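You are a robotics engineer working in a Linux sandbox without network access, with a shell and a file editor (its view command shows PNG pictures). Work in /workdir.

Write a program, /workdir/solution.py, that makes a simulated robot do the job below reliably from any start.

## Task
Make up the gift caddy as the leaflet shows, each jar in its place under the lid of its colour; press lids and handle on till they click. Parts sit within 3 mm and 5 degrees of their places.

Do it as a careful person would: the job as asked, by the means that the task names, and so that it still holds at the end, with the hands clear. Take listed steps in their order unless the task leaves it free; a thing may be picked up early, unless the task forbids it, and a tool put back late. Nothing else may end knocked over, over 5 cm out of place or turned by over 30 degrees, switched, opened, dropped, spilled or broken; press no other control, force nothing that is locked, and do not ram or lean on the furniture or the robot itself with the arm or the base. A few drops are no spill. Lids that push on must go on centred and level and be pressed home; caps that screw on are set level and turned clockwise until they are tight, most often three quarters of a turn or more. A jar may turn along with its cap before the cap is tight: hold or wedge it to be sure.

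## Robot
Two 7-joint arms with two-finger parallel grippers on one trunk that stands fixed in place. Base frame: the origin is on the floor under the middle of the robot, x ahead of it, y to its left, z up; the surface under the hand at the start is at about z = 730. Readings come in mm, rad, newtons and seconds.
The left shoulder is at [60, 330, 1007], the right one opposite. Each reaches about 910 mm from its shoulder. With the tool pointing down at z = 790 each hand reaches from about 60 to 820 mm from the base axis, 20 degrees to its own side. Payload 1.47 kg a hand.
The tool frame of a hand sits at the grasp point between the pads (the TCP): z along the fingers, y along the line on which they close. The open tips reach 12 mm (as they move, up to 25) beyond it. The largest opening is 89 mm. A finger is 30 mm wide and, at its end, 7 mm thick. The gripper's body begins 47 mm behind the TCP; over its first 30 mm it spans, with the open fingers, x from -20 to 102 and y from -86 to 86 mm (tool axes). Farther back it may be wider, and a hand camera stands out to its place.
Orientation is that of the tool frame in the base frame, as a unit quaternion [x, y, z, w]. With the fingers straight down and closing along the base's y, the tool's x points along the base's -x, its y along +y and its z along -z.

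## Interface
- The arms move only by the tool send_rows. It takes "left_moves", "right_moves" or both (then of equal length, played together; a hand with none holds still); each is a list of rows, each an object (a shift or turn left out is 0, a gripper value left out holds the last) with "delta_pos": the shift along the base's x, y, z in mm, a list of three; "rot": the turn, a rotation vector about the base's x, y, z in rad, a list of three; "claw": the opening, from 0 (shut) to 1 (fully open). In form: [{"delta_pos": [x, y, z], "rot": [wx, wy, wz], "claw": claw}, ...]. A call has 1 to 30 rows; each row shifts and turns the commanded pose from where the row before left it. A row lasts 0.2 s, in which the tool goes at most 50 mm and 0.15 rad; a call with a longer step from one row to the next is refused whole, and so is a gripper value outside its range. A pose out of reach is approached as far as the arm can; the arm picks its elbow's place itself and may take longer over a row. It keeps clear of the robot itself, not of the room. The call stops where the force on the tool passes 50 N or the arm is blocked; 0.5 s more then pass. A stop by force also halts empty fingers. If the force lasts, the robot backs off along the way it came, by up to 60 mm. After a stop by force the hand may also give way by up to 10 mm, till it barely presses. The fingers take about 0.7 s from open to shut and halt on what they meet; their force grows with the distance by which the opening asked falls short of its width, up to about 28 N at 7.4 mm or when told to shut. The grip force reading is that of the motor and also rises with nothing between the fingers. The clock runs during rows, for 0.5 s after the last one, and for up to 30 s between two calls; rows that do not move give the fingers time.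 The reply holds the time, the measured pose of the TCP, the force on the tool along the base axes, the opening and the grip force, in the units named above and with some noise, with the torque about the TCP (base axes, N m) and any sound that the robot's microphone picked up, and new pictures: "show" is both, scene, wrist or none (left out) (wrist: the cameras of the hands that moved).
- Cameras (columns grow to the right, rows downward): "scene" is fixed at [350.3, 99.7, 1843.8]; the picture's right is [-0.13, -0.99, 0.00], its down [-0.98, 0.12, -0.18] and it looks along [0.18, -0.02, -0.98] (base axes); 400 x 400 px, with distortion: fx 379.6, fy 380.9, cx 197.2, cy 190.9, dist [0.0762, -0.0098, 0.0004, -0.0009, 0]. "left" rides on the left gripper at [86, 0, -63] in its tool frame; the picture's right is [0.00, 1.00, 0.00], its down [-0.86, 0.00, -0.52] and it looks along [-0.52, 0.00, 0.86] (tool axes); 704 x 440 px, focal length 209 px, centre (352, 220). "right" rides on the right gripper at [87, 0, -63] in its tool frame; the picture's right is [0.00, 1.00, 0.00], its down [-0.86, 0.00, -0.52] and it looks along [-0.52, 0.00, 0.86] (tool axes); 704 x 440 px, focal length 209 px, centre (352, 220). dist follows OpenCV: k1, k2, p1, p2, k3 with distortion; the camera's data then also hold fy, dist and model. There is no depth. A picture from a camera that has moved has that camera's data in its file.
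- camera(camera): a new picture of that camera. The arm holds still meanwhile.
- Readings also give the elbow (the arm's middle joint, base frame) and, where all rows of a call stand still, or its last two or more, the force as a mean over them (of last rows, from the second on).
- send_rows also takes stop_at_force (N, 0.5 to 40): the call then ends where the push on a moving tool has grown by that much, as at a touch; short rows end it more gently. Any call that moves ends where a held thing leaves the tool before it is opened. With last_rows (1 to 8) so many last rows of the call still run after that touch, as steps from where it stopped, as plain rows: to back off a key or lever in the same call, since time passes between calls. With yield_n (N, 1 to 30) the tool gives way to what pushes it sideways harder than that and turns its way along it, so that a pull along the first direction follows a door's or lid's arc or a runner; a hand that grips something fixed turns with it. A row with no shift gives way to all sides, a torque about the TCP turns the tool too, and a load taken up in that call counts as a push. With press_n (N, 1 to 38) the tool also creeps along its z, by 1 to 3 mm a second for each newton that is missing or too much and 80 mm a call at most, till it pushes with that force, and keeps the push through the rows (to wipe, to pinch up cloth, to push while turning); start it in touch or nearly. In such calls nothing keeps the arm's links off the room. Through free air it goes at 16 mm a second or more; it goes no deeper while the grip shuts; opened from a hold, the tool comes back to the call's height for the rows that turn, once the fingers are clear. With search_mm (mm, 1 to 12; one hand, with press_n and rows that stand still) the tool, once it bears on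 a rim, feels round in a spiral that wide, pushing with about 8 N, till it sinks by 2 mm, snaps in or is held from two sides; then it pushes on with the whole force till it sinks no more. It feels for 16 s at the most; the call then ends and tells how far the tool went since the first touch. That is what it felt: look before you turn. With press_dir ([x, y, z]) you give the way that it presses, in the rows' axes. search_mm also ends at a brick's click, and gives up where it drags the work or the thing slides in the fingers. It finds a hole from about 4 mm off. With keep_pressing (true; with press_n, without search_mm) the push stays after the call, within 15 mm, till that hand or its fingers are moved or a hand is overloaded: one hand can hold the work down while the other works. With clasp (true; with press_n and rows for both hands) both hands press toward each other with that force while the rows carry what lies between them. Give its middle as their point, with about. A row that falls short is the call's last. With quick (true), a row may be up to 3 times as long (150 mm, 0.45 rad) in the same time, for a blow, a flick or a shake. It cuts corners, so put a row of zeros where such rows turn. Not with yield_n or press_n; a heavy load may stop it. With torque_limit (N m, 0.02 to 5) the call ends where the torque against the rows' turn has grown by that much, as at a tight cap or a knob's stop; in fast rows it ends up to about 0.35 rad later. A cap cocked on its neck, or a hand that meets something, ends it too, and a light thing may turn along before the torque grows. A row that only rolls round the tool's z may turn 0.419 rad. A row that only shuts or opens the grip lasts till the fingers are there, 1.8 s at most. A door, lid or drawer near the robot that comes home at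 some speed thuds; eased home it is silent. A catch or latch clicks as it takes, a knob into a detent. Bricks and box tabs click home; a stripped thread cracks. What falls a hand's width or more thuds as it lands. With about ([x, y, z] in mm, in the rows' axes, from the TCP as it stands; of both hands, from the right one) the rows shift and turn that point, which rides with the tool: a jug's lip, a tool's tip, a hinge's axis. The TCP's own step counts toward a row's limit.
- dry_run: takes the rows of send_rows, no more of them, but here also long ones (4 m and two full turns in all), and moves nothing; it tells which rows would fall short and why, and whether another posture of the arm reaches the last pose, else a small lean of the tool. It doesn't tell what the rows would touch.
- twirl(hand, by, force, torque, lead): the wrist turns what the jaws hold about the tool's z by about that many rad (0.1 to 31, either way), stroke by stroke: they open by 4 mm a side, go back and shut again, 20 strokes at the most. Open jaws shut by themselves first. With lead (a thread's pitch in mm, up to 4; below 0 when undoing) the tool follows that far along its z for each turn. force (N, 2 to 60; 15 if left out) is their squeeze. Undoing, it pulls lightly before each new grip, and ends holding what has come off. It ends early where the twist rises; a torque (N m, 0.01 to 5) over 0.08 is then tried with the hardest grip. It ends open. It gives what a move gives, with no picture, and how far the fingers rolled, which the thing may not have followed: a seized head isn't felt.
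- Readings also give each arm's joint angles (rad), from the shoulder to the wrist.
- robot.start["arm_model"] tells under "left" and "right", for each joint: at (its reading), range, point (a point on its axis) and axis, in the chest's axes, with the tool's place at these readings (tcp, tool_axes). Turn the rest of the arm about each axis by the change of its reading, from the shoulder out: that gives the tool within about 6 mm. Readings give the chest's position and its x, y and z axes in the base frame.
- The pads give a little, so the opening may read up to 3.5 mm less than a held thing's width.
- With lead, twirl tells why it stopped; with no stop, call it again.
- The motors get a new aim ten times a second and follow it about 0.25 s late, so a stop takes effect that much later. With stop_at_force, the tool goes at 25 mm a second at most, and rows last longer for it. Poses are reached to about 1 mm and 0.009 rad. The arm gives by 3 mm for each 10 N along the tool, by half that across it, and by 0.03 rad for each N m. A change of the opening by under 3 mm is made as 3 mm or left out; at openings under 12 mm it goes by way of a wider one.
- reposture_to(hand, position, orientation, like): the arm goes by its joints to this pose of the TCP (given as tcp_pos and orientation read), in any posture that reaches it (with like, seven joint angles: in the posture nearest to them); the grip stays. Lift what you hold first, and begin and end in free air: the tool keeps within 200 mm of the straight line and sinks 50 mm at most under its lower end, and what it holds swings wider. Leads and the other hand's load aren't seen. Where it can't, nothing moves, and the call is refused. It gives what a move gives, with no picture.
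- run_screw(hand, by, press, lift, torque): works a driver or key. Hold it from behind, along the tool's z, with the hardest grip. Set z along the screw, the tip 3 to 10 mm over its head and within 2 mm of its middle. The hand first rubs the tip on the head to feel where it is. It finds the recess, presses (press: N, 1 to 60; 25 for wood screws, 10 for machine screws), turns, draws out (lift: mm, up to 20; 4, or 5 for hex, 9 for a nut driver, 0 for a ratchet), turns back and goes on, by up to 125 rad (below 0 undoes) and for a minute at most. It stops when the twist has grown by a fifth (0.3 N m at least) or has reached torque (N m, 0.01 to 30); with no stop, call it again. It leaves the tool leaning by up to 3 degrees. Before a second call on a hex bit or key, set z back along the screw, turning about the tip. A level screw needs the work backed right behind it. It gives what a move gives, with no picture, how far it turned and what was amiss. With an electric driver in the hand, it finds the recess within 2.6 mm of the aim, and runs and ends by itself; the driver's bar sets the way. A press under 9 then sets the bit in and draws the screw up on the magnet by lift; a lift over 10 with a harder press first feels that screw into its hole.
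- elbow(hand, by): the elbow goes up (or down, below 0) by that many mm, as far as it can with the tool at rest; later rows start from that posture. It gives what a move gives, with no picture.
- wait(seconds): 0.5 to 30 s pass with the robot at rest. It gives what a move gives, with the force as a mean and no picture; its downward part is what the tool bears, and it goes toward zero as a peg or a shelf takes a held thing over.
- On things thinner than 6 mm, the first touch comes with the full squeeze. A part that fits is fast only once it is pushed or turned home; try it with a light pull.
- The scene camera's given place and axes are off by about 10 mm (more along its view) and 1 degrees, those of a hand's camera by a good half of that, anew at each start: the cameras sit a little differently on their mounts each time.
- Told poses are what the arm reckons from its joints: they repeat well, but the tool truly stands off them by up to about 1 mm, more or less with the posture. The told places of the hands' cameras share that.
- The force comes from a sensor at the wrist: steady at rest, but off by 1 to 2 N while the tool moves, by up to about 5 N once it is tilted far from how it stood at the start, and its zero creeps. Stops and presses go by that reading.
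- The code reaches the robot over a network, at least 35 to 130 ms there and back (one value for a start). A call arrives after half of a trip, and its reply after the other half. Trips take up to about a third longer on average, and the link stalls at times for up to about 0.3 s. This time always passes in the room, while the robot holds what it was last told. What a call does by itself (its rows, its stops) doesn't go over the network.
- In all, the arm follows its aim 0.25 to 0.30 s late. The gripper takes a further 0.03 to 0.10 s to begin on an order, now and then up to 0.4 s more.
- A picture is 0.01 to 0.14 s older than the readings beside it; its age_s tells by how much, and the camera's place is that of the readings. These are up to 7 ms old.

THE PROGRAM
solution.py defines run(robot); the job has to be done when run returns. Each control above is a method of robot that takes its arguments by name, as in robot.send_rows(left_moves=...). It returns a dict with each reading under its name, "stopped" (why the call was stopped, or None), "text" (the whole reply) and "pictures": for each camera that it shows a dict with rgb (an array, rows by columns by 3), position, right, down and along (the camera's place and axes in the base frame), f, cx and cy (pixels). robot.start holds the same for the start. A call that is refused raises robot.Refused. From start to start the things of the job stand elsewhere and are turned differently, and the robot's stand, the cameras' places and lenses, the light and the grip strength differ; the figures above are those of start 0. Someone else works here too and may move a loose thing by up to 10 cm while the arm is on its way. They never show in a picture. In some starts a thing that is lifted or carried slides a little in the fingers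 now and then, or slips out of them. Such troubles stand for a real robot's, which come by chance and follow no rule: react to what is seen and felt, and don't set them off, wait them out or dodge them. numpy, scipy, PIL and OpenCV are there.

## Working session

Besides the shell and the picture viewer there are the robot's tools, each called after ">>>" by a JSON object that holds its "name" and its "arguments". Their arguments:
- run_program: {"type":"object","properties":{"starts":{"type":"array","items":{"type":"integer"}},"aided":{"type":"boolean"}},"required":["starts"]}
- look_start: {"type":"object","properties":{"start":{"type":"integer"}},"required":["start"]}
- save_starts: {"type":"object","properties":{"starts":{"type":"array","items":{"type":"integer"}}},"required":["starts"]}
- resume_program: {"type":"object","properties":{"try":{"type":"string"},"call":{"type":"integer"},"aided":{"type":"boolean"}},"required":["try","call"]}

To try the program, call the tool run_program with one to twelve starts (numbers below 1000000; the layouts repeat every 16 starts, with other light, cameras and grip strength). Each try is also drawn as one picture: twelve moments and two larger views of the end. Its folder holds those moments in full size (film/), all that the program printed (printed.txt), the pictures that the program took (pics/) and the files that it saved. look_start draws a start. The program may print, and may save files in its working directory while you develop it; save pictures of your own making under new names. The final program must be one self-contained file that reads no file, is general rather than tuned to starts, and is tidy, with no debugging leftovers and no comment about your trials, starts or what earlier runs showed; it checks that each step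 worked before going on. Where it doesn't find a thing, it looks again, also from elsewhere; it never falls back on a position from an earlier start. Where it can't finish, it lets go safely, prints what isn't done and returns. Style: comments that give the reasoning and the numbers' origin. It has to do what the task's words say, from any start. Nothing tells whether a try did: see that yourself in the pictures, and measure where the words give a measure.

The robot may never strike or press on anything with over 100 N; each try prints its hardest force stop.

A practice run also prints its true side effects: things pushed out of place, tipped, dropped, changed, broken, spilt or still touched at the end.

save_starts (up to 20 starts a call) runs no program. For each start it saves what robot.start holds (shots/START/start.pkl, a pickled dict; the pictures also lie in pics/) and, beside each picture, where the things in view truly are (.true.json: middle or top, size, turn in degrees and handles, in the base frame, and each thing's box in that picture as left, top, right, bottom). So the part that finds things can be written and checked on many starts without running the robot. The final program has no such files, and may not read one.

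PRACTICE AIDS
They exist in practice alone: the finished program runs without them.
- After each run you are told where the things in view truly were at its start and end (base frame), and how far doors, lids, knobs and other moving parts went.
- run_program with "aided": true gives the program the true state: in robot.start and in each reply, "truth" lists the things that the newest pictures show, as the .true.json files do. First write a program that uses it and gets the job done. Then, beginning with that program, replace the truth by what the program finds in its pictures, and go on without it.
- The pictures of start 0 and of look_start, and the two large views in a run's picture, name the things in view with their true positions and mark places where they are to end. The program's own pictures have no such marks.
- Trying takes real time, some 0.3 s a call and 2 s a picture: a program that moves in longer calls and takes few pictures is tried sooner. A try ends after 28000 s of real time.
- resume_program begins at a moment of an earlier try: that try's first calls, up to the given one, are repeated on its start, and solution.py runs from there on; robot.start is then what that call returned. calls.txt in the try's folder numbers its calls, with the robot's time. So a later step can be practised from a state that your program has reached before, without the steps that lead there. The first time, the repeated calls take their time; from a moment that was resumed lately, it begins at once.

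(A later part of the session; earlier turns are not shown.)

```bash
cd /workdir; cat src/50_vision.py src/70_arm.py
```

```text
# ---------------------------------------------------------------- pictures and edge fitting

def lookup(image, pixels):
    """Bilinear values of an image at an array of (column, row) places."""
    flat = pixels.reshape(-1, 2).astype(np.float32)
    # remap takes a table with fewer than 32767 rows and columns.
    table = np.resize(flat, (len(flat) // 512 + 1, 512, 2))
    values = cv2.remap(image, table, None, cv2.INTER_LINEAR, borderMode=cv2.BORDER_REPLICATE)
    return values.reshape(-1, *image.shape[2:])[:len(flat)].reshape(*pixels.shape[:-1], *image.shape[2:])


def tint(colours):
    """Colours as complex numbers: the angle is the hue, the size the saturation."""
    return colours @ np.exp(2j * np.pi / 3 * np.arange(3)) / (colours.max(axis=-1) + 1e-6)


class View:
    """A hand camera's picture, the camera's pose, the parts of the hand that stand in the picture,
    and the colour that the bare table has for this camera."""

    def __init__(self, picture, camera, blind=(), white=None):
        self.rgb, self.camera, self.blind, self.white = picture["rgb"], camera, list(blind), white
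        self.focal = picture["f"]
        # The told centre counts from the picture's corner, array indices from the first pixel's middle.
        self.centre = np.array([picture["cx"], picture["cy"]]) - 0.5
        self.smooth = cv2.GaussianBlur(self.rgb.astype(np.float32), (0, 0), 0.6)

    @property
    def eye(self):
        return self.camera[:3, 3]

    def project(self, points):
        local = (points - self.eye) @ self.camera[:3, :3]
        return self.centre + self.focal * local[..., :2] / np.maximum(local[..., 2:], 1e-3)

    def tints(self, points):
        return tint(lookup(self.smooth, self.project(points)) / self.white)

    def rays(self, pixels):
        """Unit rays through pixels, in the camera's own axes."""
        return unit(np.c_[(pixels - self.centre) / self.focal, np.ones(len(pixels))])

    def shows(self, points, others=()):
        pixels = self.project(points)
        seen = ((pixels > 3) & (pixels < np.array(self.rgb.shape[1::-1]) - 4)).all(axis=1)
        for solids, grow in ((self.blind, 1.5), (others, -0.4)):
            for solid in solids:
                seen[seen] = ~solid.hides(self.eye, points[seen], grow)
        return seen

    def depths(self, solids):
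        """How far each pixel sees until it meets one of the solids; 2 m at the most."""
        rows, columns = self.rgb.shape[:2]
        ends = carry(self.camera, 2000 * self.rays(np.mgrid[2:rows:4, 2:columns:4][::-1].reshape(2, -1).T))
        depths = 2000 * np.min([solid.entry(self.eye, ends, 1.5) for solid in solids], axis=0).astype(np.float32)
        nearest = cv2.erode(depths.reshape(rows // 4, -1), None)
        return cv2.resize(nearest, (columns, rows), interpolation=cv2.INTER_NEAREST)

    def clear(self):
        """1 at each pixel that the hand leaves free; 0 at the others and round the border."""
        return np.pad(self.depths(self.blind)[1:-1, 1:-1] == 2000, 1).astype(np.float32)

    def outline(self, edges, T):
        """Where the rows of an edge table lie for this view (base frame), and their directions."""
        points, ways, radii = carry(T, edges[:, :3]), edges[:, 3:6] @ T[:3, :3].T, edges[:, 6:]
        across = np.cross(ways, points - self.eye)
        sight = 1 - (radii / np.linalg.norm(across, axis=1, keepdims=True)) ** 2
        # A rod that is seen end-on has no outline along it; such rows get no direction.
        return points + radii * unit(across) / np.sqrt(np.maximum(sight, 0.1)), ways * (sight > 0.1)


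def nudge(freedom, amounts):
    """A small change of pose along the named freedoms (mm, degrees)."""
    change = dict.fromkeys(("x", "y", "z", "roll", "pitch", "yaw"), 0.0)
    change.update(zip(freedom, amounts))
    values = np.array(list(change.values()))
    return pose(values[:3], Rotation.from_rotvec(np.radians(values[3:])).as_matrix())


PROFILE_STEP = 0.5      # pixels
FAINT_EDGE = 0.035      # change of colour per pixel, as a share of the brightness, that counts half


def edge_profiles(shape, T, views, freedom, others, width):
    """For each visible edge point: how strong an edge the picture shows at each offset across
    it, and how many pixels it moves that way per unit of each freedom."""
    offsets = np.arange(-width, width + 0.1, PROFILE_STEP)
    solids = [solid.placed(T) for solid in shape.opaque] + list(others)
    strengths, slopes = [np.zeros((0, len(offsets) - 2))], [np.zeros((0, len(freedom)))]
    for view in views:
        points, ways = view.outline(shape.edges, T)
        along = view.project(points + ways) - view.project(points)
        # An edge seen nearly end-on covers too few pixels to count.
        seen = view.shows(points, solids) & (np.linalg.norm(along, axis=1) > 0.2)
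        if not seen.any():
            continue
        pixels, along = view.project(points[seen]), unit(along[seen])
        normals = along[:, ::-1] * (1, -1)
        across = pixels[:, None] + offsets[:, None] * normals[:, None]
        colours = sum(lookup(view.smooth, across + step * along[:, None]) for step in (-1, 0, 1)) / 3
        change = np.linalg.norm(colours[:, 2:] - colours[:, :-2], axis=2) / (2 * PROFILE_STEP)
        strengths.append(change / (np.linalg.norm(colours, axis=2).mean(axis=1, keepdims=True) + 60))
        moved = [view.project(view.outline(shape.edges[seen], T @ nudge(freedom, step))[0])
                 for step in 0.1 * np.eye(len(freedom))]
        slopes.append(np.array([((m - pixels) * normals).sum(axis=1) / 0.1 for m in moved]).T)
    return np.vstack(strengths), np.vstack(slopes)


def best_on_grid(strengths, slopes, spans):
    """The change of pose, each freedom within its span, that lays the most points on edges."""
    pace = np.sqrt((slopes ** 2).mean(axis=0)) + 1e-6
    # Steps of about 0.8 pixels, but no more than some 10000 trials in all.
    most = int(10000 ** (1 / len(spans))) // 2
    counts = np.clip(np.ceil(spans * pace / 0.8), 1, most).astype(int)
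    trials = np.array(list(itertools.product(*[np.linspace(-s, s, 2 * n + 1) for s, n in zip(spans, counts)])))
    thin = slice(None, None, len(slopes) // 500 + 1)
    scores = strengths[thin] / (strengths[thin] + FAINT_EDGE)
    columns = np.rint(trials @ slopes[thin].T / PROFILE_STEP).astype(int) + scores.shape[1] // 2
    total = scores[np.arange(len(scores)), np.clip(columns, 0, scores.shape[1] - 1)].mean(axis=1)
    # Of two equally good poses take the one nearer the guess.
    return trials[np.argmax(total - 0.01 * ((trials / spans) ** 2).sum(axis=1))]


def nearest_peaks(strengths):
    """Offset (pixels) and trust (0 to 1) of the edge that lies nearest the middle of each profile."""
    left, mid, right = strengths[:, :-2], strengths[:, 1:-1], strengths[:, 2:]
    offsets = (np.arange(mid.shape[1]) - mid.shape[1] // 2) * PROFILE_STEP
    trust = (mid >= left) * (mid > right) * mid ** 2 / (mid ** 2 + FAINT_EDGE ** 2)
    pick = np.arange(len(mid)), np.argmax(trust / (1 + offsets ** 2), axis=1)
    summit = (right - left) / (2 * (2 * mid - left - right) + 1e-9) * PROFILE_STEP
    return np.where(trust[pick] > 0, offsets[pick[1]] + summit[pick], 0), trust[pick]


def fit(shape, T, views, spans, others=()):
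    """Lays a shape's edges on the pictures' edges. spans tells, by freedom in the shape's own
    frame, how far the pose may be off. Gives the pose and its support: the share of the edges
    in view that the pictures bear out, 0 if too little is in view."""
    freedom, spans = list(spans), np.array(list(spans.values()), float)
    strengths, slopes = edge_profiles(shape, T, views, freedom, others, 2)
    if len(slopes) < 12:
        return T, 0.0
    width = min(40, int(np.percentile(np.abs(slopes) @ spans, 90)) + 2)
    amounts = best_on_grid(*edge_profiles(shape, T, views, freedom, others, width), spans)
    for tolerance in (1.0, 0.7, 0.5, 0.5):
        strengths, slopes = edge_profiles(shape, T @ nudge(freedom, amounts), views, freedom, others, 3)
        if len(slopes) < 12:
            return T, 0.0
        offsets, trust = nearest_peaks(strengths)
        weights = trust / (1 + (offsets / tolerance) ** 2) ** 2
        # A freedom that the pictures hardly show stays near the guess.
        hold = 4 / spans ** 2
        normal = slopes.T @ (slopes * weights[:, None]) + np.diag(hold)
        amounts = amounts + np.linalg.solve(normal, slopes.T @ (weights * offsets) - hold * amounts)
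    return T @ nudge(freedom, amounts), float(np.mean(trust * (np.abs(offsets) < 0.8)))


# ---------------------------------------------------------------- one arm

class Trouble(Exception):
    """A step did not work out."""


class Impasse(Trouble):
    """A step can't be done, so that trying it again is of no use."""


class Arm:
    """Moves one arm and keeps its latest readings. Every move starts from the measured pose, so
    what a stop or a sagging load did to the commanded pose never adds up."""

    FARTHEST, NEAREST = 637.0, 215.0     # shoulder to wrist, with some bend left in the elbow

    def __init__(self, robot, side):
        self.robot, self.side, self.sign = robot, side, 1 if side == "left" else -1
        self.linkage = Linkage(robot.start, side)
        self.rest = pose((350, self.sign * 320, 980), tool_axes(0, 10))
        self.rest_joints = next(self.linkage.postures(self.rest))
        self.load, self.white, self.partner = None, None, None
        self.clicked, self.mishaps = False, 0       # since it has gripped its load
        self.note(robot.start)
        self.idle_force = self.force
        told = robot.start["pictures"][side]
        axes = Rotation.from_matrix(np.c_[told["right"], told["down"], told["along"]]).as_matrix()
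        self.mount = inverse(self.pose) @ pose(told["position"], axes)

    def read(self, reply):
        self.note(reply)
        self.partner.note(reply)

    def note(self, reply):
        own = {key[len(self.side) + 1:]: value for key, value in reply.items() if key.startswith(self.side + "_")}
        self.pose = pose(own["tcp_pos"], Rotation.from_quat(own["orientation"]).as_matrix())
        self.force, self.joints = np.array(own["force"]), np.array(own["joint angles"])
        self.opening, self.stopped = own["opening"], reply["stopped"]
        self.clicked |= "snap" in (reply.get("heard") or "")

    def send(self, rows, **options):
        for first in range(0, len(rows), 30):
            reply = self.robot.send_rows(**{self.side + "_moves": rows[first:first + 30]}, **options)
            self.read(reply)
            if self.stopped:
                break
        return reply

    def move(self, *goals, step=35.0, guard=None):
        """Goes straight from pose to pose, `step` mm a row; with a guard (N) only until it feels
        that much. Tells whether it went the whole way."""
        if all(steps_between(self.pose, goal, 2.5) == 1 for goal in goals) and not guard:
            return True
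        rows = []
        for A, B in zip((self.pose, *goals), goals):
            count = steps_between(A, B, step)
            rows += [dict(delta_pos=list((B - A)[:3, 3] / count), rot=list(turn_between(A, B) / count))] * count
        self.send(rows, **({"stop_at_force": guard} if guard else {}))
        return not self.stopped

    def swing(self, goal, joints):
        """Goes by the joints, which also puts the elbow in its place. Tells whether it got there."""
        try:
            self.read(self.robot.reposture_to(hand=self.side, position=list(goal[:3, 3]), like=list(joints),
                                              orientation=list(Rotation.from_matrix(goal[:3, :3]).as_quat())))
        except self.robot.Refused:
            return False
        return not self.stopped

    def leave_wall(self):
        """Sets the upper arm upright, with the hand 0.4 rad toward the middle. On that way the elbow's
        lean only shrinks, whereas a direct swing to the rest may take it farther out first. An elbow
        that hangs inward comes up where it is, or the hand would sink, and then leans to the front."""
        hangs, roll = self.joints[1] > 0.2, self.joints[6] / 2
        for turn, lean, bend in [(1.3 * self.joints[0], 0, 1.9), (0, 0.3, 1.6)] if hangs else [(0, 0, 1.9)]:
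            joints = np.array([turn, lean, 0.4 - turn, bend, 0, np.pi - bend - lean, roll])
            self.swing(self.linkage.forward(joints)[0], joints)

    def grip(self, opening):
        if abs(opening - self.opening) > 1.5:
            self.send([dict(claw=min(1.0, opening / WIDE_OPEN))])

    def press(self, most, deepest):
        """Pushes straight down until it hears a click (True), or feels `most` N or has sunk by
        `deepest` mm (False), and eases off again.

        The arm gives about 1 mm for each newton, mostly at its shoulder. So the push is made as a
        turn about the shoulder, and what still pulls sideways is taken out from step to step;
        otherwise the hand would drag the work along."""
        anchor, lever = self.pose, self.pose[:3, 3] - self.linkage.shoulder
        turn = 3.5 * np.cross(UP, lever) / (lever[:2] @ lever[:2])
        total = np.r_[-(self.force - self.idle_force)[2] * UP, 0, 0, 0]
        while not self.clicked and total[2] > -2 * most - deepest:
            push, off = self.force - self.idle_force, (anchor - self.pose)[:3, 3]
            if push[2] > most or off[2] > deepest:
                break
            shift = np.cross(turn, lever) + (0.7 * off + 0.12 * push) * (1, 1, 0)
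            self.send([dict(delta_pos=list(shift), rot=list(turn))])
            total += np.r_[shift, turn]
            dbg("   press", self.force - self.idle_force, (self.pose - anchor)[:3, 3], self.clicked)
            if self.stopped:
                return self.clicked     # a stop eases off by itself
        # The hand stays as deep as it has sunk, or it would lift the work.
        total[2] += max(0, (anchor - self.pose)[2, 3] - 1)
        self.send([dict(delta_pos=list(-total[:3] / 4), rot=list(-total[3:] / 4))] * 4)
        return self.clicked

    def wipe(self, shift):
        """Goes along at 20 mm a second, pressing down with 5 N."""
        count = int(np.linalg.norm(shift) / 4)
        rows = [dict(delta_pos=[0, 0, 0])] * 4 + [dict(delta_pos=list(shift / count))] * count
        self.send(rows, press_n=5, press_dir=[0, 0, -1], yield_n=15)

    def picture(self):
        # A picture is up to 0.14 s older than its readings, so the hand first comes to rest.
        reply = self.send([dict(delta_pos=[0, 0, 0])] * 2, show="wrist")
        self.idle_force = self.force
        return reply["pictures"][self.side]

    def view(self, picture, tool, hidden_by=()):
        own = [solid.placed(tool) for solid in fingers(self.opening) + HAND_BODY[:1]]
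        return View(picture, tool @ self.mount, own + list(hidden_by), self.white)

    def reaches(self, T, spare=0):
        return self.NEAREST + spare < self.linkage.stretch(T) < self.FARTHEST - spare

    def is_resting(self):
        return np.linalg.norm((self.pose - self.rest)[:3, 3]) < 15

    def bearing(self, place):
        """The direction (degrees) from the shoulder to a place."""
        out = place - self.linkage.shoulder
        return np.degrees(np.arctan2(out[1], out[0]))

    def bends(self, joints):
        """The arm's course from shoulder to hand as rows of point and radius, as the cameras see
        it. The housings of elbow and wrist stand out along their axes, to the arm's own side."""
        T, points, axes = self.linkage.forward(joints)
        elbow, wrist, out = points[3], points[5], self.sign * axes
        forearm = out[4] * np.sign(out[4] @ (wrist - elbow))
        return np.array([(*points[1], 62), (*elbow, 60), (*(elbow + 78 * out[3]), 66),
                         (*(wrist - 275 * forearm + 65 * out[3]), 48), (*(wrist - 250 * forearm), 48),
                         (*(wrist - 165 * forearm), 42), (*(wrist + 62 * out[5]), 42), (*wrist, 44),
                         (*carry(T, -self.linkage.wrist_back * UP), 44), (*carry(T, -170 * UP), 44)])

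    def links(self, joints):
        """The arm as a string of balls, no more than 35 mm apart."""
        bends = self.bends(joints)
        return np.vstack([np.linspace(a, b, int(np.linalg.norm(b - a) / 35) + 2) for a, b in zip(bends, bends[1:])])

    def hand(self, T=None):
        T = self.pose if T is None else T
        return [solid.placed(T) for solid in fingers(self.opening) + HAND_BODY + [HAND_CAMERA]]

    def solids(self, at_rest=False):
        T, joints = (self.rest, self.rest_joints) if at_rest else (self.pose, self.joints)
        bends = self.bends(joints)
        return self.hand(T) + [tube(a[3] + 10, a[:3], b[:3]) for a, b in zip(bends, bends[1:])]

    def skin(self, slide=0):
        """The hand with what it holds, in the tool frame; the load also as if it had slid down."""
        held = [carry(inverse(self.pose) @ raised(self.load.pose, -by), self.load.kind.shape.skin)
                for by in {0, slide} if self.load]
        return np.vstack([hand_skin(round(self.opening))] + held)
```

>>> {"name": "run_program", "arguments": {"starts": [113,108], "aided": true}}

```text
start 113: the program ran to its end; ended at 958 s after 459 calls; force stops 0; side effects: none; picture: runs/048_start113/film.png
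truly, at the start (base frame, mm): gift caddy middle [732.0, 98.0, 753.0], turned -100.0 degrees; long divider middle [590.0, 80.0, 754.0], turned -90.0 degrees; short divider middle [510.0, 80.0, 754.0], turned -90.0 degrees; short divider middle [550.0, 80.0, 754.0], turned -90.0 degrees; red cracker jar middle [879.0, 427.0, 765.0], turned 43.0 degrees; yellow cracker jar middle [732.0, 437.0, 765.0], turned -165.0 degrees; green cracker jar middle [565.0, 259.0, 765.0], turned -34.0 degrees; pink cracker jar middle [427.0, 251.0, 765.0], turned 176.0 degrees; blue cracker jar middle [623.0, 368.0, 765.0], turned 138.0 degrees; orange cracker jar middle [523.0, 385.0, 765.0], turned -31.0 degrees; gift card middle [810.0, 325.0, 768.0], turned -90.0 degrees; red jar lid middle [464.0, -176.0, 737.0], turned -158.0 degrees; yellow jar lid middle [583.0, -216.0, 737.0], turned 41.0 degrees; green jar lid middle [423.0, 170.0, 737.0], turned -13.0 degrees; pink jar lid middle [442.0, 78.0, 737.0], turned -85.0 degrees; blue jar lid middle [622.0, -111.0, 737.0], turned 149.0 degrees
truly, at the end (base frame, mm): gift caddy middle [729.0, 101.0, 753.0], turned -101.0 degrees; long divider middle [733.0, 99.0, 756.0], turned -101.0 degrees; short divider middle [726.0, 64.0, 756.0], turned -11.0 degrees; short divider middle [740.0, 135.0, 756.0], turned -11.0 degrees; red cracker jar middle [781.0, 163.0, 771.0], turned 28.0 degrees; yellow cracker jar middle [768.0, 95.0, 771.0], turned 149.0 degrees; green cracker jar middle [756.0, 23.0, 771.0], turned -49.0 degrees; pink cracker jar middle [709.0, 176.0, 771.0], turned 175.0 degrees; blue cracker jar middle [696.0, 108.0, 771.0], turned 119.0 degrees; orange cracker jar middle [683.0, 36.0, 771.0], turned -90.0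 degrees; gift card middle [655.0, 114.0, 768.0], turned -100.0 degrees; red jar lid middle [781.0, 163.0, 803.0], turned -129.0 degrees; yellow jar lid middle [768.0, 95.0, 803.0], turned 40.0 degrees; green jar lid middle [756.0, 23.0, 803.0], turned -29.0 degrees; pink jar lid middle [709.0, 176.0, 803.0], turned -71.0 degrees; blue jar lid middle [696.0, 108.0, 803.0], turned 148.0 degrees
Trying again: the red jar has been moved.
Trying again: the yellow jar has been moved.
The blue lid stands 3 mm off its place.
459 t958 cpu 132

start 108: the program ran to its end; ended at 778 s after 395 calls; force stops 0; side effects: none; picture: runs/048_start108/film.png
truly, at the start (base frame, mm): gift caddy middle [733.0, 85.0, 753.0], turned -96.0 degrees; long divider middle [590.0, 80.0, 754.0], turned -90.0 degrees; short divider middle [510.0, 80.0, 754.0], turned -90.0 degrees; short divider middle [550.0, 80.0, 754.0], turned -90.0 degrees; red cracker jar middle [712.0, 303.0, 765.0], turned -167.0 degrees; yellow cracker jar middle [450.0, 312.0, 765.0], turned -145.0 degrees; green cracker jar middle [784.0, 411.0, 765.0], turned 126.0 degrees; pink cracker jar middle [530.0, 210.0, 765.0], turned 67.0 degrees; blue cracker jar middle [574.0, 298.0, 765.0], turned -85.0 degrees; orange cracker jar middle [621.0, 405.0, 765.0], turned -119.0 degrees; gift card middle [810.0, 325.0, 768.0], turned -90.0 degrees; red jar lid middle [372.0, 31.0, 737.0], turned 52.0 degrees; yellow jar lid middle [737.0, -133.0, 737.0], turned 112.0 degrees; green jar lid middle [563.0, -89.0, 737.0], turned -108.0 degrees; pink jar lid middle [433.0, -116.0, 737.0], turned -53.0 degrees; blue jar lid middle [645.0, -146.0, 737.0], turned -91.0 degrees
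truly, at the end (base frame, mm): gift caddy middle [726.0, 84.0, 753.0], turned -96.0 degrees; long divider middle [730.0, 83.0, 756.0], turned -96.0 degrees; short divider middle [726.0, 47.0, 756.0], turned -6.0 degrees; short divider middle [733.0, 119.0, 756.0], turned -6.0 degrees; red cracker jar middle [772.0, 148.0, 771.0], turned 178.0 degrees; yellow cracker jar middle [766.0, 80.0, 771.0], turned -175.0 degrees; green cracker jar middle [761.0, 9.0, 771.0], turned 96.0 degrees; pink cracker jar middle [702.0, 160.0, 771.0], turned 66.0 degrees; blue cracker jar middle [695.0, 87.0, 771.0], turned -131.0 degrees; orange cracker jar middle [687.0, 16.0, 771.0], turned -164.0 degrees; gift card middle [653.0, 91.0, 768.0], turned -95.0 degrees; red jar lid middle [772.0, 148.0, 803.0], turned 52.0 degrees; yellow jar lid middle [766.0, 80.0, 803.0], turned 127.0 degrees; green jar lid middle [761.0, 9.0, 803.0], turned -94.0 degrees; pink jar lid middle [702.0, 160.0, 803.0], turned -53.0 degrees; blue jar lid middle [695.0, 87.0, 803.0], turned -93.0 degrees
Trying again: the first short divider doesn't go into its slot.
Trying again: the first short divider doesn't go into its slot.
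395 t778 cpu 68
```

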